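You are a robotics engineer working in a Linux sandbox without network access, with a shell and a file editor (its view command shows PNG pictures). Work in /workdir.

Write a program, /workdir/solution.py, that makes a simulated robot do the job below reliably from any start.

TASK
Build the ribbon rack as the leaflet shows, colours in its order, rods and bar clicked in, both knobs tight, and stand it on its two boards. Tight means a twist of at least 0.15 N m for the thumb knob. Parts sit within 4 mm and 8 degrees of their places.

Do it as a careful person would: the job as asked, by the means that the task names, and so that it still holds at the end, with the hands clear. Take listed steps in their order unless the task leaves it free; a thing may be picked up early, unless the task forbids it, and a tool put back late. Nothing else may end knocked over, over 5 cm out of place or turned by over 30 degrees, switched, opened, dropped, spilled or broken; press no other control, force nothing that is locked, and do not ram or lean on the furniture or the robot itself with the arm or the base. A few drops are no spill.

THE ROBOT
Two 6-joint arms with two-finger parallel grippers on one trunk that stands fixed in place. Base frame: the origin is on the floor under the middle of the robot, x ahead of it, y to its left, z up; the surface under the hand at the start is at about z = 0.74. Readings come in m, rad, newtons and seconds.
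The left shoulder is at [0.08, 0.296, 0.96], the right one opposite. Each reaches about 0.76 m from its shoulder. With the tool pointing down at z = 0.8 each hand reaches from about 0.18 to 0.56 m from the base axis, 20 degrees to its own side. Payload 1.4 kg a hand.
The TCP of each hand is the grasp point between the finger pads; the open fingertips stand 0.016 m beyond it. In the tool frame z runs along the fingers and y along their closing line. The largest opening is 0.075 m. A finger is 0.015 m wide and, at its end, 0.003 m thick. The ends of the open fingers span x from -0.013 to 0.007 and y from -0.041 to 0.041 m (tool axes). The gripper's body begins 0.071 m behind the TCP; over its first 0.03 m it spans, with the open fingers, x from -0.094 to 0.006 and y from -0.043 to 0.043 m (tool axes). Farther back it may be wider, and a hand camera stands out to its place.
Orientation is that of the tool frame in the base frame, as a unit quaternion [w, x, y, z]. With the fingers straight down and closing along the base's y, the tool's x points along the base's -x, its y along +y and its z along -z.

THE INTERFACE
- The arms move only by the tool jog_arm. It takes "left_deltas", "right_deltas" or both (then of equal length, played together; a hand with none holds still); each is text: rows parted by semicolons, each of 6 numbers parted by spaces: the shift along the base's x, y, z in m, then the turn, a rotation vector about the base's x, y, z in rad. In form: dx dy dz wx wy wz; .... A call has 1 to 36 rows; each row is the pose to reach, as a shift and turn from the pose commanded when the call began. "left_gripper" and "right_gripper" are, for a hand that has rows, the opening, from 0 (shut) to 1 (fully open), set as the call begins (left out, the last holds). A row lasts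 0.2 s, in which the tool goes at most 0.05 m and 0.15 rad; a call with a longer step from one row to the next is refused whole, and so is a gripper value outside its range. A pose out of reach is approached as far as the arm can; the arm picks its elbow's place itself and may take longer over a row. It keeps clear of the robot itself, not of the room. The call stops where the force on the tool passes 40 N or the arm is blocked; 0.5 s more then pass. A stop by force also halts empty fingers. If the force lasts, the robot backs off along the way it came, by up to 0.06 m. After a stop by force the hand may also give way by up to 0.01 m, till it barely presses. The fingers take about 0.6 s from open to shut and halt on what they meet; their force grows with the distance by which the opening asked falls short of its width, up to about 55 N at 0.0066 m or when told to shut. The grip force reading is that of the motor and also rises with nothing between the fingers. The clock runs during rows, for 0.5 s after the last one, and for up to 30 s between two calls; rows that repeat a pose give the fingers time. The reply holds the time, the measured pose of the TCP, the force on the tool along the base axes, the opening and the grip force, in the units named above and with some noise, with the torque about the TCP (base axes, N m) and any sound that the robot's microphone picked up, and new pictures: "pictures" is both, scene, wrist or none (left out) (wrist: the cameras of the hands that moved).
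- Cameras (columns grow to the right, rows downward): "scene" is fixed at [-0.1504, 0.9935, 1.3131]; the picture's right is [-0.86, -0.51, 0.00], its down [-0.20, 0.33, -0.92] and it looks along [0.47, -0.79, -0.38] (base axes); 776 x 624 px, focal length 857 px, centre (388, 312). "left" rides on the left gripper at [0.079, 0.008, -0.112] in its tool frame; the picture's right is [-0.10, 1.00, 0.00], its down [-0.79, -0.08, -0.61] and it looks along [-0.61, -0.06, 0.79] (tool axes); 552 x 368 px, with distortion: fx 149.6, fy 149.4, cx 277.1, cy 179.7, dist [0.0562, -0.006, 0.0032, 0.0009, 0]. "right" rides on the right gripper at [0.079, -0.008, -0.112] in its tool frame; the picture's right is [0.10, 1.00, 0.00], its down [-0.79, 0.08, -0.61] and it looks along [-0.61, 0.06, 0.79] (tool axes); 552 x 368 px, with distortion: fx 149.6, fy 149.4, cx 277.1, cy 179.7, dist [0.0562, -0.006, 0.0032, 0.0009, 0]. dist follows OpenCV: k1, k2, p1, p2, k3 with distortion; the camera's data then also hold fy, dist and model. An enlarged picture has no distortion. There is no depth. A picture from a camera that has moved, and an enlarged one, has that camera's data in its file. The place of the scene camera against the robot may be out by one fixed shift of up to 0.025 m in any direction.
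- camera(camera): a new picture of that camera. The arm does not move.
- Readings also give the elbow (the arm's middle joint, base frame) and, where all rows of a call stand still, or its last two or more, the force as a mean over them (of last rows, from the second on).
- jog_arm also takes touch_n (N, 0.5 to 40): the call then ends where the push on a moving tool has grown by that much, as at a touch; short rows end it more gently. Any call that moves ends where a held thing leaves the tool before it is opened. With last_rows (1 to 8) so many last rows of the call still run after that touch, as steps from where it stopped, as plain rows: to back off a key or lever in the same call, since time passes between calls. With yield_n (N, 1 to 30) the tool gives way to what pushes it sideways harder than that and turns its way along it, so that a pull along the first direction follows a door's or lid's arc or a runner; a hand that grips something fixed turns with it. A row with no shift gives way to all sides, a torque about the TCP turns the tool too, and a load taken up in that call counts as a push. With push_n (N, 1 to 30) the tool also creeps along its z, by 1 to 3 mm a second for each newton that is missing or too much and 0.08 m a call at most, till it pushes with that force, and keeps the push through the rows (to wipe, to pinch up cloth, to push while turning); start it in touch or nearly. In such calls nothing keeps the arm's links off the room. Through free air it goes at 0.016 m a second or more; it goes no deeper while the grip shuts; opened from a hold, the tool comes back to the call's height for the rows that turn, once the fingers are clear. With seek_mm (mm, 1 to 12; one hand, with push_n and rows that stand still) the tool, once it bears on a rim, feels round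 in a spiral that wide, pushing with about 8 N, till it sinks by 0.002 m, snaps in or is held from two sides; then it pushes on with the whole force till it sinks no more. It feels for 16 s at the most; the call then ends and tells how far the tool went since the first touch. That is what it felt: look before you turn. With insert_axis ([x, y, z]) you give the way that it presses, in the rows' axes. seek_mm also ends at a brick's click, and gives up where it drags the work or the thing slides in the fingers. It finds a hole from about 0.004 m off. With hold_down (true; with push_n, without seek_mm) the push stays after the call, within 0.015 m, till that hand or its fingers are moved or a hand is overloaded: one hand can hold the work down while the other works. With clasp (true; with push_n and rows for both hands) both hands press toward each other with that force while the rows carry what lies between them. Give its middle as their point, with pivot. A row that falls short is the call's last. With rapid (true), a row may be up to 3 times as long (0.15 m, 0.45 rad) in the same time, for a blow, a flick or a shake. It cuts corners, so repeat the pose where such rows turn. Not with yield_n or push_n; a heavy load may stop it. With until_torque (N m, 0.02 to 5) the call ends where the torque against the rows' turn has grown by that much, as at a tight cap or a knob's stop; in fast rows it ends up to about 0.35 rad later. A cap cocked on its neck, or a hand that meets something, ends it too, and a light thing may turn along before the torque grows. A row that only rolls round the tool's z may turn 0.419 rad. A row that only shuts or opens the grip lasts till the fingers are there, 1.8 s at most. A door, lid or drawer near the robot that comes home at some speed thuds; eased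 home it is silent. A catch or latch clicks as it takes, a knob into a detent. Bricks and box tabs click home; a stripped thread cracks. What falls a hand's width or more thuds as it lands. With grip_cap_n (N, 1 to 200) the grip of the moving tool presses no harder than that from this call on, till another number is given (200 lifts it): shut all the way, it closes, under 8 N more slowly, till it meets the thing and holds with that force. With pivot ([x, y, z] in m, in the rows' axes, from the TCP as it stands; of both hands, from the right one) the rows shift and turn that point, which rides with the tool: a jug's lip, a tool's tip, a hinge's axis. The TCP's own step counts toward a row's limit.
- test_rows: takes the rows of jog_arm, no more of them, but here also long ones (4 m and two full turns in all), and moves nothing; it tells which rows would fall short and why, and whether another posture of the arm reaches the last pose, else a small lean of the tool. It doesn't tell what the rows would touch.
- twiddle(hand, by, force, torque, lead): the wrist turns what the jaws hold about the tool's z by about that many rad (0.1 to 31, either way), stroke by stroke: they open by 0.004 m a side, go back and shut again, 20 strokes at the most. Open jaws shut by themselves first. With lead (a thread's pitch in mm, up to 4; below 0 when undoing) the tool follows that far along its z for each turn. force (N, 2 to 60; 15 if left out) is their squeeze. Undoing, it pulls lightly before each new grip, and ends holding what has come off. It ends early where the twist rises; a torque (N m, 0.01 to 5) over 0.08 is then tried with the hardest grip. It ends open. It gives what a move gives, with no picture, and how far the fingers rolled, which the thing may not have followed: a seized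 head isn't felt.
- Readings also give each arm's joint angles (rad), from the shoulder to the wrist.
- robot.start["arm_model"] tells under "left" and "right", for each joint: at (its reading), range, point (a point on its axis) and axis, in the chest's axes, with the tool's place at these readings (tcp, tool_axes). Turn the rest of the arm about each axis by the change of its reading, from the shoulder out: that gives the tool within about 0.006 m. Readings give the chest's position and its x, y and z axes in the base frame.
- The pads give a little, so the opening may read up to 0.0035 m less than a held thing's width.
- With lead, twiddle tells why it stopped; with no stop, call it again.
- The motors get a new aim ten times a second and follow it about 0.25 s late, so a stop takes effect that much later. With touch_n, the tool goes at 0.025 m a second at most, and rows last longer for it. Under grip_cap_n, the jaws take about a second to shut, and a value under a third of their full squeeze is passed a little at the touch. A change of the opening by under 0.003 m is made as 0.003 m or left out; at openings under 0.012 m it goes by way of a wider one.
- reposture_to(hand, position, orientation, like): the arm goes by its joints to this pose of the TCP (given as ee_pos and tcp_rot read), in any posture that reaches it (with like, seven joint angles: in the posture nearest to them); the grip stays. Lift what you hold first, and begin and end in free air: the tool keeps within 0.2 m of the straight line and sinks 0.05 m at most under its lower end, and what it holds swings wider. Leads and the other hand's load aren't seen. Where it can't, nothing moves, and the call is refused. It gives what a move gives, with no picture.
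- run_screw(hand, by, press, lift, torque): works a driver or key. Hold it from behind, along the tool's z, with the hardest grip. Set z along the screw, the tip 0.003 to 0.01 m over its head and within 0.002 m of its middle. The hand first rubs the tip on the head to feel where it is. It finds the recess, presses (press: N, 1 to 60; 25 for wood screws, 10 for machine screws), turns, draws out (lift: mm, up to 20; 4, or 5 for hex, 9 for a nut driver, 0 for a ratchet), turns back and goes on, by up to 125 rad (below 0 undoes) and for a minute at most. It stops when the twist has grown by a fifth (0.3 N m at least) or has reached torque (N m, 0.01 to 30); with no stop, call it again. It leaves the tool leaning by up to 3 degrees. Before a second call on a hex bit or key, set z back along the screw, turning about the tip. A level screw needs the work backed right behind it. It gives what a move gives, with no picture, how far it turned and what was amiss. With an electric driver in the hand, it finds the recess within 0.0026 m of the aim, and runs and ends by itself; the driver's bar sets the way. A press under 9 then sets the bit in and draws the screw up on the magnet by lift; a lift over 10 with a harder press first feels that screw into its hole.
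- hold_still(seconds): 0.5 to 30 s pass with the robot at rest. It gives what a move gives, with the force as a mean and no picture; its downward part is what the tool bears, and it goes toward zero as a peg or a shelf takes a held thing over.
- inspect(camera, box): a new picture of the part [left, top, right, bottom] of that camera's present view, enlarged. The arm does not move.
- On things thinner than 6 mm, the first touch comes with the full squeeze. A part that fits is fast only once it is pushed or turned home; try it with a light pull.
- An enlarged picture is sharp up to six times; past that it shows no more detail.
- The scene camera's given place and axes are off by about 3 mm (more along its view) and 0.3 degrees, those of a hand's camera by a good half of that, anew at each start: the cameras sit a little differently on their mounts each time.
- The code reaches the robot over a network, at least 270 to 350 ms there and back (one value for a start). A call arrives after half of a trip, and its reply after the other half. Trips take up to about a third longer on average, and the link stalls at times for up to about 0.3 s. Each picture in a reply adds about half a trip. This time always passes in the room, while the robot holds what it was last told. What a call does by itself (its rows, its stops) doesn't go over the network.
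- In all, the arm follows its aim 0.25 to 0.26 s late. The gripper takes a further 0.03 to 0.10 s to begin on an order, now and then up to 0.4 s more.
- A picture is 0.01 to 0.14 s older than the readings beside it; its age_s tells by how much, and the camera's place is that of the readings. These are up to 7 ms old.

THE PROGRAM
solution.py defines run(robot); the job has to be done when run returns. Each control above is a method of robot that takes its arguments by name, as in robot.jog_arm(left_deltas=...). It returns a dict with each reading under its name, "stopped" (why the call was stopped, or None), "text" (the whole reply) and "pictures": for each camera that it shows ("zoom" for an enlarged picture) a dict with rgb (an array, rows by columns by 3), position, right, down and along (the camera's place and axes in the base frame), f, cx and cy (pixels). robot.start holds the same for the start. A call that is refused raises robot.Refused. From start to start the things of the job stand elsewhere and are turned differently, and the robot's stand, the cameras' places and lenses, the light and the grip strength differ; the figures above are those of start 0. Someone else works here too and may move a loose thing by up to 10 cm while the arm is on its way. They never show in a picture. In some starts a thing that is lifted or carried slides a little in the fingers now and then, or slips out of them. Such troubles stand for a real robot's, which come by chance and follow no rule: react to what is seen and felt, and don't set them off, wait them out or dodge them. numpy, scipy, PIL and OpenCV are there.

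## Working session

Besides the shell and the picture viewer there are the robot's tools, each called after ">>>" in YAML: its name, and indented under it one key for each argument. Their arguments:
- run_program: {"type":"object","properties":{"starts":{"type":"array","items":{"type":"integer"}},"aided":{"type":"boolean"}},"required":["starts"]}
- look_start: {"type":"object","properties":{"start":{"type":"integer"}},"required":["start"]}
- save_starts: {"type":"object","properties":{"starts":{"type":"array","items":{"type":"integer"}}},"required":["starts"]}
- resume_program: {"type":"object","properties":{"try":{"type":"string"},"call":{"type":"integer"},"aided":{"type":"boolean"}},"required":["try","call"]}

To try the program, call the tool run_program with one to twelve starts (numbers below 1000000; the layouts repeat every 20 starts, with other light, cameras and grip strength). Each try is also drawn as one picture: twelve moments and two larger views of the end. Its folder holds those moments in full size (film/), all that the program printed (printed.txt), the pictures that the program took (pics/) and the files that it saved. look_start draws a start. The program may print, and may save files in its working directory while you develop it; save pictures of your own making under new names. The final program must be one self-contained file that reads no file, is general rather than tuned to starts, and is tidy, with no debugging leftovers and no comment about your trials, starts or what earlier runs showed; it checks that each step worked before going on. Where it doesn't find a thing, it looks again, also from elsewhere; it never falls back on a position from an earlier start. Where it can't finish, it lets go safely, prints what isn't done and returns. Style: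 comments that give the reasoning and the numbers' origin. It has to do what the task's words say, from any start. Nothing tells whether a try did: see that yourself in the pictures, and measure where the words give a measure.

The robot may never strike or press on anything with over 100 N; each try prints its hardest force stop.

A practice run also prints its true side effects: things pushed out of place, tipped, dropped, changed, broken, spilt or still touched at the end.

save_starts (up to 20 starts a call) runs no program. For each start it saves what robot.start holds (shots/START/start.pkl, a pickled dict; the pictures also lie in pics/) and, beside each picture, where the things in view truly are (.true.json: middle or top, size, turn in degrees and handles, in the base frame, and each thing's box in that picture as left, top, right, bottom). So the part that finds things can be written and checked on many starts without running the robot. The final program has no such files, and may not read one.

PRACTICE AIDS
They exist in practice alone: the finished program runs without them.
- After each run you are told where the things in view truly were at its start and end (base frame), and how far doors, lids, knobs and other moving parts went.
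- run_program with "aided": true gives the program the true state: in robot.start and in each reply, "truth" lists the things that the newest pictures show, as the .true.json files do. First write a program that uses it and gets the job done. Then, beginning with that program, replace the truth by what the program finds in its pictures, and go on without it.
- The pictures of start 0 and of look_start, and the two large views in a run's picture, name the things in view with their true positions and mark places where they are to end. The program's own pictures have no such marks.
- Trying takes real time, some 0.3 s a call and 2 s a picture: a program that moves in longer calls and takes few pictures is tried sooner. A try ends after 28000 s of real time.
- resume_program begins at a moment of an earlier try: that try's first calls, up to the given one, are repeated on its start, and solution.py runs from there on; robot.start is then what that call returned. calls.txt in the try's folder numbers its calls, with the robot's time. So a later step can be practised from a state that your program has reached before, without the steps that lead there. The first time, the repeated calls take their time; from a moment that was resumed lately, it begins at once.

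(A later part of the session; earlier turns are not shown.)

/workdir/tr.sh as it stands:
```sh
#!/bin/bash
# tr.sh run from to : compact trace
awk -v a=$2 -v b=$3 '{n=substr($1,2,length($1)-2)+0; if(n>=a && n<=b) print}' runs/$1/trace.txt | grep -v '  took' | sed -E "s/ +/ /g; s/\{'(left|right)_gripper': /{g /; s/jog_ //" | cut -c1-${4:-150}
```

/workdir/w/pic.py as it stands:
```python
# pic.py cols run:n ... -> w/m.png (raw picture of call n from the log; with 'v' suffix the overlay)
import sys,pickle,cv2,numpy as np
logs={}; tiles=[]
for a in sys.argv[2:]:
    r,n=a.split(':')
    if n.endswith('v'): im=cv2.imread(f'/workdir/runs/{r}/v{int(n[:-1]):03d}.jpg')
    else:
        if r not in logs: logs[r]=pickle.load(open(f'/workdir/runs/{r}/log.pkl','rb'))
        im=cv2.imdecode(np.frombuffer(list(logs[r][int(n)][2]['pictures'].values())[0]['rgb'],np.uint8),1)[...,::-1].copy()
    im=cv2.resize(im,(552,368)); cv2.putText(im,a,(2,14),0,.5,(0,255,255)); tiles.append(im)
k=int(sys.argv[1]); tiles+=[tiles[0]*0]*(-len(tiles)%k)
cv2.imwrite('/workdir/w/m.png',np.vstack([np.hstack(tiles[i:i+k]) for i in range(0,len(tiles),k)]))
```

View /workdir/w/m.png

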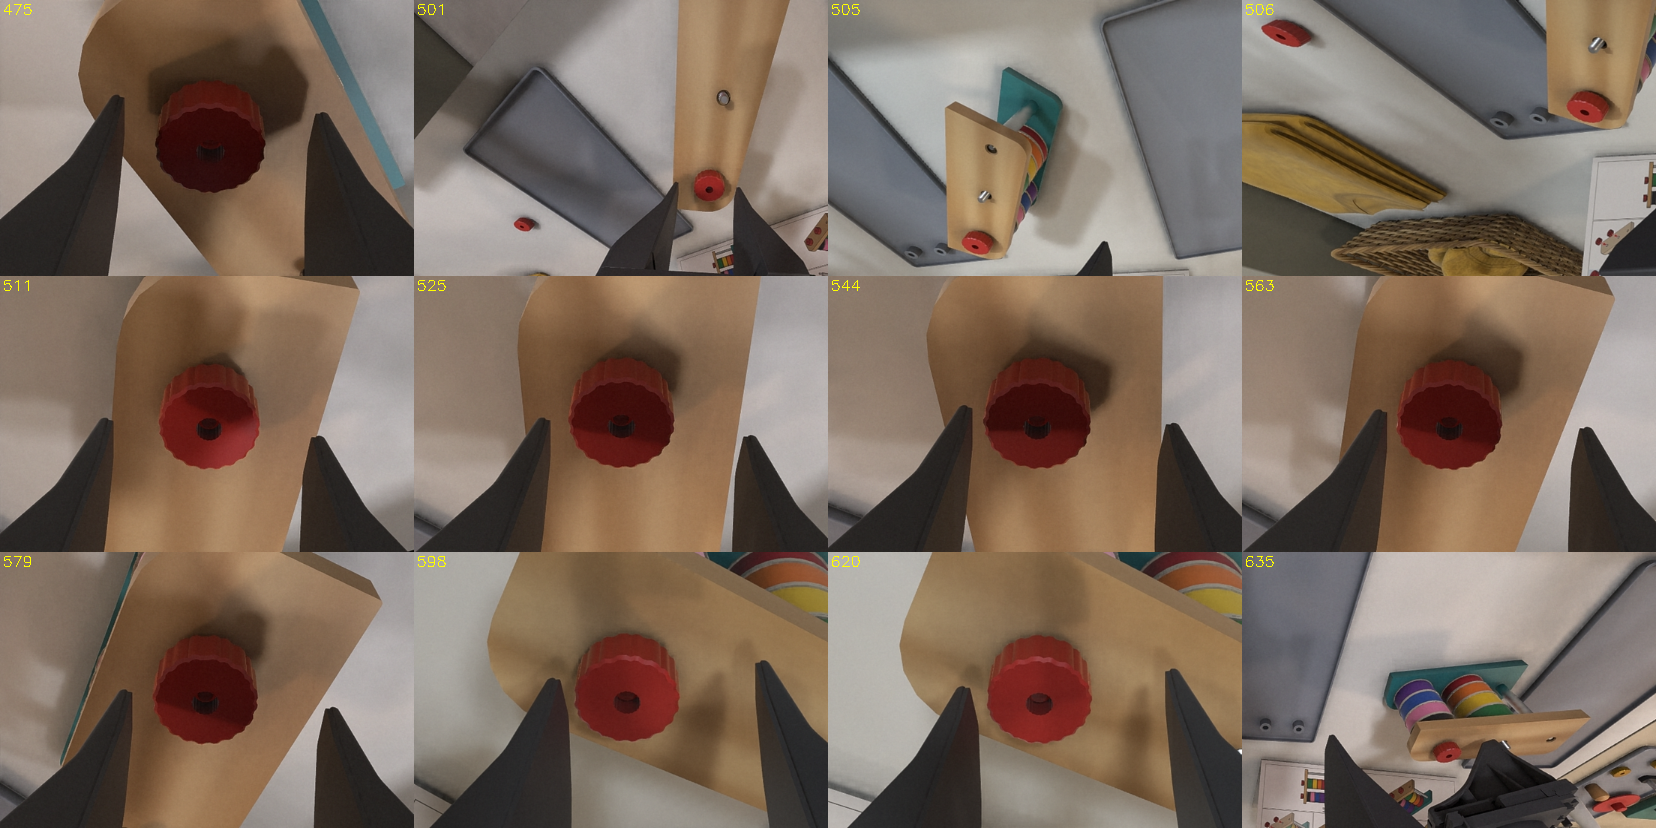

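```bash
cd /workdir; ./tr.sh 035_start75 343 374 150 | awk '!/match green roll q 0.[0-5]/ || NR%6==0' | cut -c1-130 | awk '{k=$1; c[k]++; if (c[k]<=3) print}'; python w/pic.py 4 035_start75:347 035_start75:348v 035_start75:353v 035_start75:355v 035_start75:359v 035_start75:363v 035_start75:368v 035_start75:372v
```

```text
[343] ~ l 7r [-0.5 0.1 24.8] 0.2° -> [432.2 229.9 789.7] F [ 0. 0. -1.] w 50.3 t802 
[344] match green roll q 0.92 n 263 s 0.4 mm [-0.4 0.2 -0.1] deg [-0. 0.2 -0. ] f 902
[345] ~ l 30r [-123.8 -249.8 121. ] 29.1° -> [287.2 26.9 905.6] F [-1. 0. -1.] w 0.0 t807 stopped in row 14 (left hand): the held 
[345] MISHAP the green roll is not in the fingers
[345] find green roll
[346] ~ r 22r [-17.9 75.4 83. ] 91.6° {g 1.0} -> [ 310.9 -214. 993.9] F [ 0. -0. 1.] w 74.7 t812 
[348] match green roll q 0.15 n 51 s 1.5 mm [ -5.6 -11.1 -4.3] deg [-0.2 0. 3.3] f 734
[348] match green roll q 0.32 n 31 s 2.0 mm [ -4.3 -11.6 -6. ] deg [-0.2 0. 4.6] f 734
[348] match green roll q 0.30 n 34 s 0.6 mm [-3.3 -6. -1.5] deg [-0.1 -0. -8.9] f 734
[349] ~ l 24r [ 0. 425. 69.9] 43.1° {g 1.0} -> [287.6 450.8 974.6] F [-1. 0. -0.] w 75.1 t825 
[350] ~ r 34r [ 7.6 293.5 -182.5] 90.2° {g 0.907} -> [319.1 80.8 813. ] F [ 0. -1. 0.] w 68.1 t833 
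[351] match green roll q 0.84 n 150 s 0.9 mm [-1.3 0.4 0.3] deg [ 0.2 0. -0. ] f 902
[352] ~ r 15r [ -2.3 0.5 -40.7] 0.4° {'touch_n': 6} -> [315.9 79.6 771.4] F [0. 0. 0.] w 68.1 t839 
[353] match green roll unseen 0
[354] match green roll unseen 0
[355] match green roll unseen 0
[355] MISHAP the green roll is not where it was
[355] find green roll
[356] ~ r 30r [ -29.1 -523.3 201.2] 90.5° {g 1.0} -> [ 288.3 -442.2 974.2] F [0. 0. 0.] w 74.7 t848 
[357] ~ l 23r [ 105.2 -410.9 19.9] 6.4° {g 1.0} -> [392. 41.4 995.6] F [ 0. 0. -1.] w 75.1 t854 
[359] match green roll q 0.97 n 167 s 0.4 mm [-0.7 -0.1 -1.2] deg [-0. 0. 0.] f 549
[359] match green roll q 0.97 n 167 s 0.4 mm [ 2.5 -1.6 -1.2] deg [-0. 0. -0.] f 549
[359] match green roll q 0.97 n 167 s 0.5 mm [-10.8 2.8 -1.2] deg [0. 0. 0.] f 549
[360] ~ l 23r [-105.1 410.9 -20. ] 6.4° {g 1.0} -> [285.9 450.8 975.4] F [ 0. -0. -1.] w 75.1 t868 
[361] ~ r 36r [ 29.8 522.2 -161.8] 90.5° {g 0.907} -> [317.7 79. 810.1] F [-0. 1. 0.] w 68.1 t877 
[362] ~ r 2r [0. 0. 0.] 0.0° {g 0.907} -> [317.3 79.3 810.1] F [ 1. -0. 0.] w 68.1 t879 
[364] match green roll q 0.00 n 133 s 0.0 mm [0. 0. 0.] deg [0. 0. 0.] f 874
[365] MISHAP the green roll is not where it was
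[365] find green roll
[366] ~ r 24r [ 73.4 -118.8 186. ] 89.9° {g 1.0} -> [390.4 -38.8 999.8] F [-1. 0. 0.] w 74.7 t886 
[368] match green roll q 0.16 n 142 s 3.6 mm [-7.5 4.8 8.8] deg [-0.4 -0. -2.7] f 722
[368] match green roll q 0.21 n 150 s 2.8 mm [-2.3 0.3 7. ] deg [ -0.2 0. -11.7] f 722
[368] match green roll q 0.19 n 143 s 2.0 mm [0.2 6.7 5. ] deg [-0.1 0. -4.2] f 722
[369] ~ r 23r [-103.3 -403.6 -23.8] 4.7° {g 1.0} -> [ 286.1 -442.6 972.4] F [ 0. 0. -0.] w 74.7 t899 
[370] ~ l 34r [ 117. -396.5 -185.9] 23.5° {g 0.907} -> [405.5 54.6 791.3] F [-0. -0. -0.] w 68.1 t907 
[371] match green roll q 0.92 n 242 s 1.8 mm [-3. 0.1 0.6] deg [-0. 0.3 -0. ] f 892
[372] ~ l 14r [-3.5 0.5 -0.6] 0.5° -> [400.5 55.9 787.7] F [ 0. -1. -0.] w 68.1 t911 
[373] ~ l 14r [ 0.6 -0.3 1.4] 0.2° -> [400.7 56.3 789.6] F [-0. -0. 0.] w 68.1 t915 
[374] ~ l 14r [ -0. -0.7 -29.6] 0.2° {'touch_n': 6} -> [401. 54.9 761. ] F [-0. 1. -0.] w 68.1 t919 [ WARN:0@0.086] global loadsave.cpp:275 findDecoder imread_('/workdir/runs/035_start75/v372.jpg'): can't open/read file: check file path/integrity
Traceback (most recent call last):
  File "/workdir/w/pic.py", line 10, in <module>
    im=cv2.resize(im,(552,368)); cv2.putText(im,a,(2,14),0,.5,(0,255,255)); tiles.append(im)
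cv2.error: OpenCV(4.12.0) /io/opencv/modules/imgproc/src/resize.cpp:4208: error: (-215:Assertion failed) !ssize.empty() in function 'resize'
```

```bash
cd /workdir && cp w/final_034.py solution.py && wc -l solution.py src/*.py && diff -rq src src_034; grep -n "dbg\|checkpoint" solution.py | head
```

```text
  1998 solution.py
   127 src/a_head.py
    94 src/b_belief.py
   193 src/c_shapes.py
   279 src/d_vision.py
   282 src/e_arm.py
   236 src/f_find.py
   167 src/g_plan.py
   626 src/h_job.py
   100 src/z_dev.py
  4102 total
```

```bash
cd /workdir && cat src/h_job.py
```

```text
# ---------------------------------------------------------------------------------------------------------------------
# Handling parts.

LIFT = 25 * MM      # a part is raised this far before it is carried: over the trays' rims and out of a socket


class Hands(Bench):
    """Finds, fetches and sets down parts with whichever arm suits."""

    NUDGED, MOVED = doubt(3, 0.5, 0.3, 3), doubt(10, 1, 0.5, 10)
    SLID, SLID_FAR = doubt(0.8, 0.8, 1.2, 0.5), doubt(5, 5, 10, 5)

    def __init__(self, robot):
        super().__init__(robot)
        self.attempt = 0        # at the present step; later ones keep smaller margins and leave more to chance

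    def travel(self, arm, goal, opening=None, exact=False):
        way = partial(Space(self, arm, moving=True).way, opening=max(arm.width, opening or 0),
                      load=bulk(self.riders(arm), arm.pose))
        for stops in ([arm.pose, goal], [arm.pose, arm.lookout(), goal]):
            legs = [way(start, end) for start, end in zip(stops, stops[1:])]
            if None not in legs:
                return self.guard(arm, arm.move(*sum(legs, ()), opening=opening, exact=exact))
        raise Mishap(f"there is no clear way for the {arm.side} arm")

    def guard(self, arm, reply):
        """Checks that a move went through, and that what the hand held is still there."""
        for part in self.parts:
            if part.parent is arm and arm.width + PAD_GIVE < girth(part)[0] - 4 * MM:
                part.attach(None)
                part.found, part.fallen = False, True
                raise Mishap(f"the {part.name} is not in the fingers")
        if reply["stopped"]:
            raise Mishap(f"the {arm.side} arm was stopped: {reply['stopped']}")

    def station(self, arm, goal):
        if np.linalg.norm(twist_between(arm.pose, goal) * [1, 1, 1, 0.3, 0.3, 0.3]) > 25 * MM:
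            self.travel(arm, goal, OPENING if not self.riders(arm) else None)

    def make_room(self, arm, point):
        """Takes the other arm away if it is near where this one is to work."""
        other = self.other(arm)
        if (other.pose[1, 3] - point[1]) * other.sign < 0.23:
            self.park(other)

    def park(self, arm):
        self.station(arm, pose([0.28, 0.44 * arm.sign, 0.97], tool_axes(0, 12 * DEG)))

    def watch(self, arm):
        """Holds a camera where it sees the rack from the side, through the gap between its fingers."""
        rack = self.base.position
        self.station(arm, pose([rack[0], rack[1] + 0.28 * arm.sign, 0.91], tool_axes(-90 * DEG * arm.sign, 30 * DEG)))

    def other(self, arm):
        return self.right if arm is self.left else self.left

    def overlook(self, arm, *spot):
        self.station(arm, arm.lookout(*spot))
        return arm.picture()

    def survey(self):
        """Finds all the parts, and learns how the cameras sit from the look of their own fingertips."""
        for arm in self.arms:
            arm.move(arm.lookout(), opening=OPENING)
            self.see(arm.picture(arm.tips.edges(arm.camera.position)["at"]), arm.tips)
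        for arm, parts in ((self.left, [self.base, *self.rolls.values()]),
                           (self.right, [self.lid, *self.rods, self.bar, *self.knobs])):
            overview = arm.picture()
            if self.base.found:
                self.look(arm, self.base)
            for part in parts:
                self.spot(arm, part, self.guesses(overview, part))
        # The fingers may have hidden some. The bar comes last, as it is found by way of the rods.
        for part in sorted(self.parts, key=lambda part: part is self.bar):
            if not part.found:
                self.find(part)
        self.place_trays()

    def find(self, part):
        """Looks for a part from one place after another, and then once more in case it has fallen over."""
        dbg("find", part.name)
        arms = sorted(self.arms, key=lambda arm: -arm.sign * part.position[1])
        views = [(arm, x, y) for x, y in ((0.30, 0.22), (0.38, 0.05), (0.26, 0.36), (0.26, 0.05)) for arm in arms]
        for part.fallen in sorted({part.fallen, True}):
            for arm, x, y in views[self.attempt:] + views[:self.attempt]:
                self.make_room(arm, [x, y * arm.sign])
                overview = self.overlook(arm, x, y)
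                # A twin has to be pinned down in this view first, or it might be taken for the part.
                for twin in self.parts:
                    if twin.name == part.name and twin.found:
                        self.look(arm, twin, margin=20)
                self.spot(arm, part, self.guesses(overview, part))
                if part.found and part.round and part.on_side:
                    self.examine(part)
                if part.found:
                    if self.surveyed:
                        self.place_leaflet(part)
                    return
        raise Trouble(f"the {part.name} is nowhere to be seen")

    def examine(self, part):
        """Checks a part on its side from close by, where it shows better which end is which."""
        choice = self.get_at(part)
        if choice is None:
            part.found = False
            return
        arm, hand = choice[0], part.pose @ choice[1]
        self.make_room(arm, part.position)
        self.travel(arm, shifted(hand, (self.headroom(part, hand) + 20 * MM) * UP), OPENING)
        flip = pose(2 * part.skin[:, 2].mean() * UP, turn([np.pi, 0, 0]))
        self.spot(arm, part, [[part.pose, part.pose @ flip]])

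    def track(self, arm, part, *doubts):
        """Learns where a part is from a picture, allowing for more and more that may have happened to it."""
        before = self.belief.cov.copy()
        for sigma in doubts:
            part.loosen(sigma)
            if self.look(arm, part, margin=10 + 1500 * sigma[0])[0]:
                return True
        self.belief.cov = before
        return False

    def keep_track(self, part, *arms):
        """Looks at a part on the table with these cameras; at least one has to see it."""
        if not any([self.track(arm, part, np.zeros(6), self.NUDGED, self.MOVED) for arm in arms]):
            part.found = False
            raise Mishap(f"the {part.name} is not where it was")

    def confirm(self, arm, part):
        """Checks that a part sits on the rack as it should, with either camera."""
        for count, eye in enumerate([arm, self.other(arm)] * 2):
            if count == 2:
                self.watch(eye)
            elif count == 3:
                self.overlook(eye, self.base.position[0] - 0.04, 0.14)
            if self.track(eye, self.base, np.zeros(6), self.NUDGED, self.MOVED) and self.look(eye, part)[0]:
                return
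        part.attach(None)
        part.found, part.fallen = False, True
        raise Mishap(f"the {part.name} does not sit as it should")

    def choose(self, part, goal=None, ignored=()):
        """The best arm and grip for taking a part to its goal (or just away), or None."""
        rated = []
        carried, slack = [part] + self.riders(part), min(self.attempt / 4, 0.6)
        opening = girth(part)[1]
        jaws = taper(*((z, back, 7, -opening / MM / 2, opening / MM / 2) for z, back in ((16, -6), (-14, -28))))
        for arm in self.arms:
            here, there = (Space(self, arm, [*ignored, *without], slack=slack) for without in ((), carried))
            for grip, mark in grips(part):
                hand, end = part.pose @ grip, arm.lookout()
                ease = here.ease(hand, opening, self.headroom(part, hand))
                # Nothing else, such as a tray's rim, may come between the fingers.
                if ease > 0 and (between := there.gap(jaws, hand)) > 0.5 * MM:
                    onward, seat = goal.best(there, part, inverse(grip)) if goal else (0, None)
                    if seat is not None:
                        end = shifted(goal.world(seat), goal.rise * UP) @ grip
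                    ease += min(between / (3 * MM), 1) + onward - mark + 0.2 * self.attempt * self.random.normal()
                    rated.append((ease, there, grip, hand, end))
        for ease, space, grip, hand, end in sorted(rated, key=lambda entry: -entry[0])[:6]:
            if ease > -np.inf and space.way(shifted(hand, LIFT * UP), end, girth(part)[0], bulk(carried, hand)):
                dbg("choose", part.name, "%.2f" % ease, space.arm.side, _where_hand(hand))
                return space.arm, grip
        dbg("choose", part.name, "none", sum(entry[0] > -np.inf for entry in rated))
        return None

    def get_at(self, part, goal=None):
        """Like `choose`, but where only the rack is in the way, it is moved aside first."""
        rack, choice = self.base, self.choose(part, goal)
        if choice or part is rack or not self.choose(part, goal, ignored=[rack] + self.riders(rack)):
            return choice
        for place in islice(self.free_places(rack, rack.position, [pose(axes=rack.pose[:3, :3])]), 40):
            # It will not come down exactly there.
            with rack.supposed(shifted(place, 6 * MM * unit(part.position - place[:3, 3]))):
                helps = self.choose(part, goal)
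            aside = Goal(None, [place], LIFT)
            if helps and self.choose(rack, aside):
                self.lay(rack, aside)
                return self.choose(part, goal)
        return None

    def headroom(self, part, hand):
        """How far over its grip the hand has to be for the fingertips to clear the part by about 15 mm."""
        top = max(put(each.pose, each.skin)[:, 2].max() for each in [part] + self.riders(part))
        return round(top + 32 * MM - hand[2, 3], 2)

    def pick(self, arm, part, grip):
        self.make_room(arm, part.position)
        rise = self.headroom(part, part.pose @ grip)
        self.travel(arm, shifted(part.pose @ grip, rise * UP), girth(part)[1], exact=True)
        self.keep_track(part, arm)
        arm.settle(shifted(part.pose @ grip, rise * UP), 3 * MM)
        self.guard(arm, arm.move(part.pose @ grip, exact=True, touch_n=6))
        self.keep_track(part, arm)
        arm.settle(part.pose @ grip, 1.2 * MM, touch_n=6)
        arm.grip(0)
        if abs(arm.width + PAD_GIVE - girth(part)[0]) > 2 * MM:
            arm.grip(girth(part)[1])
            arm.move(shifted(arm.pose, rise * UP), stride=15 * MM)
            part.loosen(self.NUDGED)
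            raise Mishap(f"the fingers did not close on the {part.name} alone")
        part.attach(arm)
        part.loosen(self.SLID_FAR if part.fallen else doubt(1, 0.5, 1, 1))
        part.sunk = part.fallen = False
        self.guard(arm, arm.move(shifted(arm.pose, LIFT * UP), stride=8 * MM))

    def check_hold(self, arm, part):
        if not self.track(arm, part, self.SLID, self.SLID_FAR):
            raise Mishap(f"the {part.name} lies oddly in the fingers")

    def fetch(self, part, goal):
        """Gets a part into a hand that can take it to its goal. Gives the arm and the seat."""
        for _ in range(4):
            if not part.found:
                self.find(part)
            # Against its grey socket the bar's end does not show, so it is first checked over the teal board.
            faint = part is self.bar and part.sunk
            if part.parent not in self.arms:
                choice = self.get_at(part, goal) or self.get_at(part) and self.choose(part, self.stopover(part, goal))
                if not choice:
                    part.found = False
                    raise Mishap(f"there is no room for the hand at the {part.name}")
                self.pick(choice[0], part, choice[1])
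            arm = part.parent
            if not faint:
                self.check_hold(arm, part)
            seat = goal.best(Space(self, arm, slack=1), part, part.local)[1]
            if seat is not None:
                return arm, seat
            self.lay(part, self.stopover(part, goal))
        raise Mishap(f"no grip suits the {part.name}")

    def free_places(self, part, near, rests):
        """Poses of a part on the table or a tray, clear of all else, the nearest to a point first. `rests` are its
        poses on a floor at the origin."""
        cloud, shape = Space(self, self.left, [part] + self.riders(part)).cloud, Block(part.skin[::3])
        spots = [(x, y) for x in np.arange(self.front + 50 * MM, 0.46, 25 * MM) for y in np.arange(-0.3, 0.31, 25 * MM)]
        for spot in sorted(spots, key=lambda spot: np.linalg.norm(spot - near[:2]) + 2 * abs(spot[0] - 0.33)):
            for rest in rests:
                frame = shifted(rest, [*spot, self.floor(spot)])
                if shape.distance(put(inverse(frame), cloud)) > 12 * MM:
                    yield frame

    def stopover(self, part, goal):
        """A free place that the part can be taken to now, and to its goal from there."""
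        halfway = (goal.world(goal.seats[0])[:3, 3] + part.position) / 2
        places = self.free_places(part, halfway, rests(part, part.on_side, 30))
        # An upright rod would topple.
        if part.kind != "rod" or part.on_side:
            for place in islice(places, 300):
                stop = Goal(None, spun(place) if part.round and not part.on_side else [place], LIFT)
                if part.parent in self.arms:
                    there = stop.best(Space(self, part.parent, slack=0.6), part, part.local)[1] is not None
                else:
                    there = self.choose(part, stop)
                with part.supposed(place):
                    if there and self.choose(part, goal):
                        return stop
        part.found = part.parent in self.arms
        raise Mishap(f"the {part.name} cannot be taken to its place")

    def put_by(self, part):
        """Frees a hand of a part that may lie anyhow in its fingers, by lowering it until it touches."""
        arm = part.parent
        space, rest = Space(self, arm, slack=1), pose(axes=part.pose[:3, :3])
        rest[2, 3] = -put(rest, part.skin)[:, 2].min()
        for frame in self.free_places(part, part.position, [rest]):
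            hand = frame @ inverse(part.local)
            if space.ease(hand, girth(part)[1], 40 * MM) > -np.inf:
                self.make_room(arm, hand[:3, 3])
                self.travel(arm, shifted(hand, 40 * MM * UP))
                arm.creep(shifted(hand, -3 * MM * UP), touch_n=4)
                self.let_go(arm, part, None, frame, self.MOVED, self.headroom(part, arm.pose))
                part.found, part.fallen = False, True
                return
        raise Mishap(f"there is no room to put the {part.name} down")

    def withdraw(self):
        """Puts down what is still held, and takes both hands up and away."""
        for arm in self.arms:
            with suppress(Mishap, self.robot.Refused):
                for part in self.parts:
                    if part.parent is arm:
                        self.put_by(part)
                self.park(arm)

    def bring(self, part, goal):
        """Fetches a part and holds it over its seat. Gives the arm, and the hand's pose for any height over it."""
< truncated lines 289-336 >
...gle in np.arange(5) * 144 * DEG]:
            self.guard(arm, arm.creep(shifted(aim(mouth - 5 * MM), [*shift - stray, 0])))
            miss = twist_between(aim(mouth - 5 * MM), arm.pose)
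            dbg("feel", part.name, shift * 1e3, stray * 1e3, miss[:3] * 1e3)
            if miss[2] < 2.3 * MM:
                return True
            stray += 0.4 * (miss[:2] - shift)
            arm.move(shifted(aim(mouth + 3 * MM), [*shift - stray, 0]))
            self.base.loosen(doubt(1.5, 0, 0, 1))
            part.loosen(doubt(0.2, 0.2, 0.3, 0.2))
            self.look(self.other(arm), part, self.base)
        return False

    def back_out(self, arm, aim, height, message):
        arm.press(0)
        arm.move(shifted(arm.pose, (aim(height)[2, 3] - arm.pose[2, 3]) * UP), stride=8 * MM)
        raise Mishap(message)


# ---------------------------------------------------------------------------------------------------------------------
# The job, in the leaflet's order.

STACKS = {"far": ["purple", "blue", "pink", "black"], "middle": ["red", "orange", "yellow", "green"]}
TIGHT = 0.23    # N m; 0.15 is asked for, and the reading has some 0.03 of noise and as much of friction in it


class Job(Hands):
    def lane(self):
        """How far ahead the rack's middle is to be, and the y of the trays' rims to its right and left. Both upright
        hands reach only about 0.45 m from their shoulders, so it is kept near."""
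        x = max(0.32, self.front + BOARD_LENGTH / 2 - 35 * MM)
        left, right = (put(tray.pose, tray.skin) for tray in self.trays)
        left, right = (rim[np.abs(rim[:, 0] - x) < BOARD_LENGTH / 2 + 5 * MM, 1] for rim in (left, right))
        return x, right.max(), left.min()

    @property
    def front(self):
        """x of the trays' near ends. The table reaches at least 30 mm nearer."""
        return min(put(tray.pose, tray.skin)[:, 0].min() for tray in self.trays)

    @property
    def site(self):
        """Where the rack is built."""
        x, right, left = self.lane()
        return pose([x, np.clip(-0.01, right + 48 * MM, left - 48 * MM), TABLE], turn(-90 * DEG * UP))

    def lay_base(self):
        self.lay(self.base, Goal(None, [self.site], LIFT))

    def ready_rack(self, insist=False):
        """Sees to it that the rack is on the table. If it has been moved off its site it is put back, though not in
        the middle of a step, as it may be aside for a reason."""
        if self.base.parent in self.arms:
            self.put_by(self.base)
        if not self.base.found:
            self.find(self.base)
        off = twist_between(self.base.pose, self.site)
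        if (insist or self.attempt == 0) and 1 < max(np.linalg.norm(off[:2]) / (22 * MM), abs(off[5]) / (12 * DEG)):
            if not self.base.on_side:
                self.lay_base()

    def plant(self, rod, hole):
        self.ready_rack()
        seat = pose(HOLES[hole] + BOARD_THICK * UP)
        arm, aim = self.bring(rod, Goal(self.base, spun(seat), TENON + 15 * MM))
        self.line_up(arm, rod, aim, TENON + 4 * MM, [self.base])
        if not self.feel_in(arm, rod, aim, TENON):
            self.back_out(arm, aim, TENON + 15 * MM, f"the {rod.name} did not find its hole")
        self.guard(arm, arm.creep(shifted(arm.pose, (aim(-1 * MM)[2, 3] - arm.pose[2, 3]) * UP)))
        self.base.loosen(doubt(2, 0, 0, 2))
        dbg("proud", (arm.pose[2, 3] - aim(0)[2, 3]) * 1e3)
        # It clicks in at 12 to 18 N.
        if not any("snap" in arm.press(newtons)["text"] for newtons in (14, 20, 26, 32)):
            self.back_out(arm, aim, TENON + 15 * MM, f"the {rod.name} did not click in")
        self.let_go(arm, rod, self.base, seat, doubt(0.1, 0.2, 0.3, 0), self.headroom(rod, arm.pose))
        self.confirm(arm, rod)
        if hole == "middle":
            self.base.handle = "stud"

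    def thread(self, colour, hole):
        self.ready_rack()
        roll, rod = self.rolls[colour], self.posts[hole]
        level = sum(ROLL_HEIGHTS[below] for below in STACKS[hole][:STACKS[hole].index(colour)])
        # The stud would meet the palm, so the lowest rolls slide the last part of the way by themselves.
        start = max(level, 50 * MM)
        top = SPAN + STUD - start
        arm, aim = self.bring(roll, Goal(rod, spun(pose(start * UP)), top + 15 * MM))
        self.line_up(arm, roll, aim, top + 4 * MM, [self.base, rod])
        # The bore passes the stud freely, but can catch on the rod's shoulder, 2 mm below its top.
        if not self.feel_in(arm, roll, aim, SPAN - 2 * MM - start):
            self.back_out(arm, aim, top + 15 * MM, f"the {roll.name} did not go onto its rod")
        space = Space(self, arm)
        low = min([0] + [height for height in np.arange(level - start, 0, 2 * MM)
                         if space.room(aim(height), arm.width)[1] > -5 * MM])
        self.guard(arm, arm.creep(aim(low)))
        dbg("roll at", put(inverse(rod.pose), roll.position) * 1e3, "wanted", (start + low) * 1e3)
        self.base.loosen(doubt(1, 0, 0, 1))
        rise = aim(top + 15 * MM)[2, 3] - arm.pose[2, 3]
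        self.let_go(arm, roll, rod, pose(level * UP), doubt(0.7, 0.5, 0.5, 0), rise)
        self.confirm(arm, roll)

    def close(self):
        self.ready_rack()
        seat = pose((BOARD_THICK + SPAN) * UP)
        arm, aim = self.bring(self.lid, Goal(self.base, [seat], STUD + 15 * MM))
        self.line_up(arm, self.lid, aim, STUD + 4 * MM, [self.base, self.bar, *self.rods])
        if not (self.feel_in(arm, self.lid, aim, STUD) and self.feel_in(arm, self.lid, aim, PIN - 1 * MM)):
            self.back_out(arm, aim, STUD + 15 * MM, "the closing board did not go onto the studs")
        self.guard(arm, arm.creep(aim(-2 * MM)))
        self.base.loosen(doubt(1, 0, 0, 1))
        dbg("lid at", put(inverse(self.base.pose), self.lid.position) * 1e3)
        self.let_go(arm, self.lid, self.base, seat, doubt(0.5, 0.5, 0.5, 0.5), 45 * MM)
        self.confirm(arm, self.lid)

    def fasten(self, knob, hole):
        self.ready_rack()
        if knob.parent is not self.posts[hole]:
            self.cap(knob, self.posts[hole])
        self.tighten(knob)
        self.base.handle = "lid"

    def cap(self, knob, rod):
        seat, tip = pose((SPAN + BOARD_THICK) * UP), STUD - BOARD_THICK
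        arm, aim = self.bring(knob, Goal(rod, spun(seat), tip + 15 * MM))
        self.line_up(arm, knob, aim, tip + 4 * MM, [self.base, self.lid, rod])
        if not self.feel_in(arm, knob, aim, tip):
            self.back_out(arm, aim, tip + 15 * MM, "the knob did not go onto its stud")
        # The thread takes hold about 4 mm above the board.
        self.guard(arm, arm.creep(aim(3 * MM)))
        self.base.loosen(doubt(1, 0, 0, 1))
        self.let_go(arm, knob, rod, shifted(seat, 4 * MM * UP), doubt(0.2, 1, 0.5, 0), self.headroom(knob, arm.pose))
        self.confirm(arm, knob)

    def tighten(self, knob):
        """Screws a knob down stroke by stroke. The hand pushes down as it turns, as only the table's friction keeps
        the rack from turning along."""
        # The arm with the longer stroke does it, or else the one whose hand is more upright.
        arm = min((self.right, self.left), key=lambda arm: round(sum(hand[2, 2] for hand in stroke(arm, knob)), 2))
        if not stroke(arm, knob):
            self.ready_rack(insist=True)
            raise Mishap("the knob was out of reach")
        self.make_room(arm, knob.position)
        self.travel(arm, shifted(stroke(arm, knob)[0], 25 * MM * UP), 45 * MM, exact=True)
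        twist, gripped = 0, True
        # Four turns of 1 mm take about eight strokes.
        for _ in range(24):
            self.keep_track(self.base, arm)
            self.look(arm, knob, margin=20)
            hands = stroke(arm, knob)
            if not hands:
                break
            arm.settle(hands[0], 1 * MM)
            arm.grip(0)
            dbg("stroke", len(hands), "gap", (knob.local[2, 3] - SPAN - BOARD_THICK) * 1e3)
            gripped = abs(arm.width + PAD_GIVE - girth(knob)[0]) < 2.5 * MM
            if gripped:
                twist = self.screw(arm, knob, len(hands) - 1, seated=twist > 0.1)
            arm.press(0)
            arm.grip(45 * MM)
            self.base.loosen(doubt(2, 0, 0, 3))
            knob.loosen(doubt(0, 0.5, 0, 0))
            if twist >= TIGHT or not gripped:
                break
            here = np.argmin([np.linalg.norm(twist_between(arm.pose, hand)[3:]) for hand in hands])
            self.guard(arm, arm.move(*hands[here:0:-12], hands[0]))
        arm.move(shifted(arm.pose, 25 * MM * UP), stride=15 * MM)
        if not gripped:
            self.confirm(arm, knob)
        self.keep_track(self.base, arm)
        self.look(arm, knob, margin=20)
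        dbg("tight, gap", (knob.local[2, 3] - SPAN - BOARD_THICK) * 1e3)
        if twist < TIGHT or knob.local[2, 3] > SPAN + BOARD_THICK + 1.5 * MM:
            raise Mishap("the knob is not down and tight")

    def screw(self, arm, knob, count, seated):
        """Turns a gripped knob by up to `count` tenths of a radian: quickly until it seats, and then bit by bit under
        a harder push until it is tight. Gives the last twist felt."""
        arm.press(10)
        start, twists = arm.pose, [0, 0, 0]
        path = [arm.reading_for(swivelled(start, knob.position, -step / 10 * UP)) for step in range(count + 1)]
        if not seated:
            rows = [arm.pressing(10, reading) for reading in path[1:35]]
            if not arm.jog(rows + rows[-1:] * 2, until_torque=0.12)["stopped"]:
                return 0
        here = np.argmin([np.linalg.norm(twist_between(arm.reading, reading)[3:]) for reading in path])
        # Under 30 N the rack begins to turn along at about 0.28 N m.
        self.guard(arm, arm.press(30))
        for reading in path[here + 1:]:
            rows = steps(arm.command, arm.pressing(30, reading), 30 * MM)
            self.guard(arm, arm.jog(rows + rows[-1:] * 3))
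            twists.append(arm.torque[2])
            dbg("twist", arm.torque, arm.force)
            # Two of the last three readings count, as the twist comes in jerks once the rack slips.
            if np.median(twists[-3:]) >= TIGHT:
                break
        return np.median(twists[-3:])

    def take_rack(self, arm):
        """Gets the rack into the hand, 15 mm above the table."""
        rack = self.base
        rack.handle = "edge"

        def hand(back):
            return rack.pose @ swivelled(RACK_GRIP, RACK_PINCH, [0, lean, 0]) @ pose([0, 0, -back])

        # While the rack lies flat, this grip needs a level hand, which the wrist cannot quite give. So the hand leans,
        # grips lightly, and lets the rack swing into line with its fingers as it lifts.
        for lean in np.arange(0, 21, 2) * DEG:
            if min(arm.leeway(hand(0)), arm.leeway(hand(30 * MM))) > 0.25:
                break
        dbg("lean", lean / DEG)
        self.watch(self.other(arm))
        self.travel(arm, hand(30 * MM), girth(rack)[1], exact=True)
        for back in (22 * MM, 0):
            self.keep_track(rack, *self.arms)
            self.guard(arm, arm.move(hand(back), exact=True, touch_n=6))
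        self.keep_track(rack, arm)
        arm.settle(hand(0), 1.2 * MM, touch_n=6)
        arm.grip(0, grip_cap_n=10)
        arm.move(shifted(arm.pose, (15 * MM + BOARD_WIDTH * np.sin(lean)) * UP), stride=3 * MM)
        arm.grip(0, grip_cap_n=200)
        rack.assume(arm, inverse(RACK_GRIP), doubt(3, 1, 1.5, 3))
        self.guard(arm, arm.move(arm.pose))
        self.check_hold(arm, rack)

    def stand_up(self):
        """Tips the rack to the right, onto the boards' square-cornered edges, and sets it down between the trays."""
        arm, rack = self.left, self.base
        rack.kind = rack.name = "rack"
        if rack.parent is not arm or rack.handle != "edge":
            rack.handle = "lid"
            self.ready_rack(insist=True)
            if angle_between(rack.pose[:3, 0], -UP) < 2 * DEG:
                return
            self.take_rack(arm)
        x, right, left = self.lane()
        spot = np.array([x, min(left - 20 * MM, max(0.07, right + 140 * MM)), TABLE])
        edge, yaw = put(rack.pose, [BOARD_WIDTH / 2, 0, 0]), yaw_of(rack.pose[:3, 1]) - np.pi / 2
        # The edge gets over its spot in the first half of the turn, so a slip would leave the rack between the trays.
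        angles = np.linspace(angle_between(rack.axis, UP), np.pi / 2, 13)[1:]
        path = [tipped(edge + share * (spot + 15 * MM * UP - edge), yaw - share * wrapped(yaw + np.pi / 2), angle)
                for share, angle in zip(np.minimum(np.arange(1, 13) / 6, 1), angles)]
        self.guard(arm, arm.move(*(frame @ inverse(rack.local) for frame in path), exact=True))
        self.check_hold(arm, rack)
        self.look(self.other(arm), rack, margin=20)
        seat = tipped(spot, -np.pi / 2, np.pi / 2)
        self.guard(arm, arm.move(shifted(seat, 7 * MM * UP) @ inverse(rack.local), exact=True))
        self.set_down(arm, rack, seat)

    def steps(self):
        self.posts = dict(zip(("middle", "far"), self.rods))
        yield "finding the parts", self.survey
        yield "laying the teal board", self.lay_base
        for hole, rod in {"bar": self.bar, **self.posts}.items():
            yield f"clicking the {rod.name} into the {hole} hole", partial(self.plant, rod, hole)
        for layer in range(4):
            for hole, colours in STACKS.items():
                yield f"putting on the {colours[layer]} roll", partial(self.thread, colours[layer], hole)
        yield "putting on the closing board", self.close
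        for knob, hole in zip(self.knobs, STACKS):
            yield f"screwing a knob onto the {hole} rod", partial(self.fasten, knob, hole)
        yield "standing the rack up", self.stand_up

    def persist(self, name, step):
        """Tries a step until it works."""
        for self.attempt in range(8):
            try:
                # A new grip may help where the old one keeps failing.
                for part in self.parts:
                    if self.attempt % 4 == 3 and part.parent in self.arms and part.kind != "rack":
                        self.put_by(part)
                return step()
            except (Mishap, self.robot.Refused) as mishap:
                print(f"While {name}: {mishap}.")
                dbg("MISHAP", mishap)
        raise Trouble(f"{name} failed again and again")


def run(robot):
    job = Job(robot)
    undone = list(job.steps())
    try:
        while undone:
            checkpoint(job, undone[0][0].replace(" ", "_"))
            job.persist(*undone[0])
            del undone[0]
        print("The rack is built and stands on its boards.")
    except Trouble as trouble:
        print(f"Giving up, as {trouble}. Not done: {'; '.join(name for name, _ in undone)}.")
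    checkpoint(job, "end")
    job.withdraw()
```

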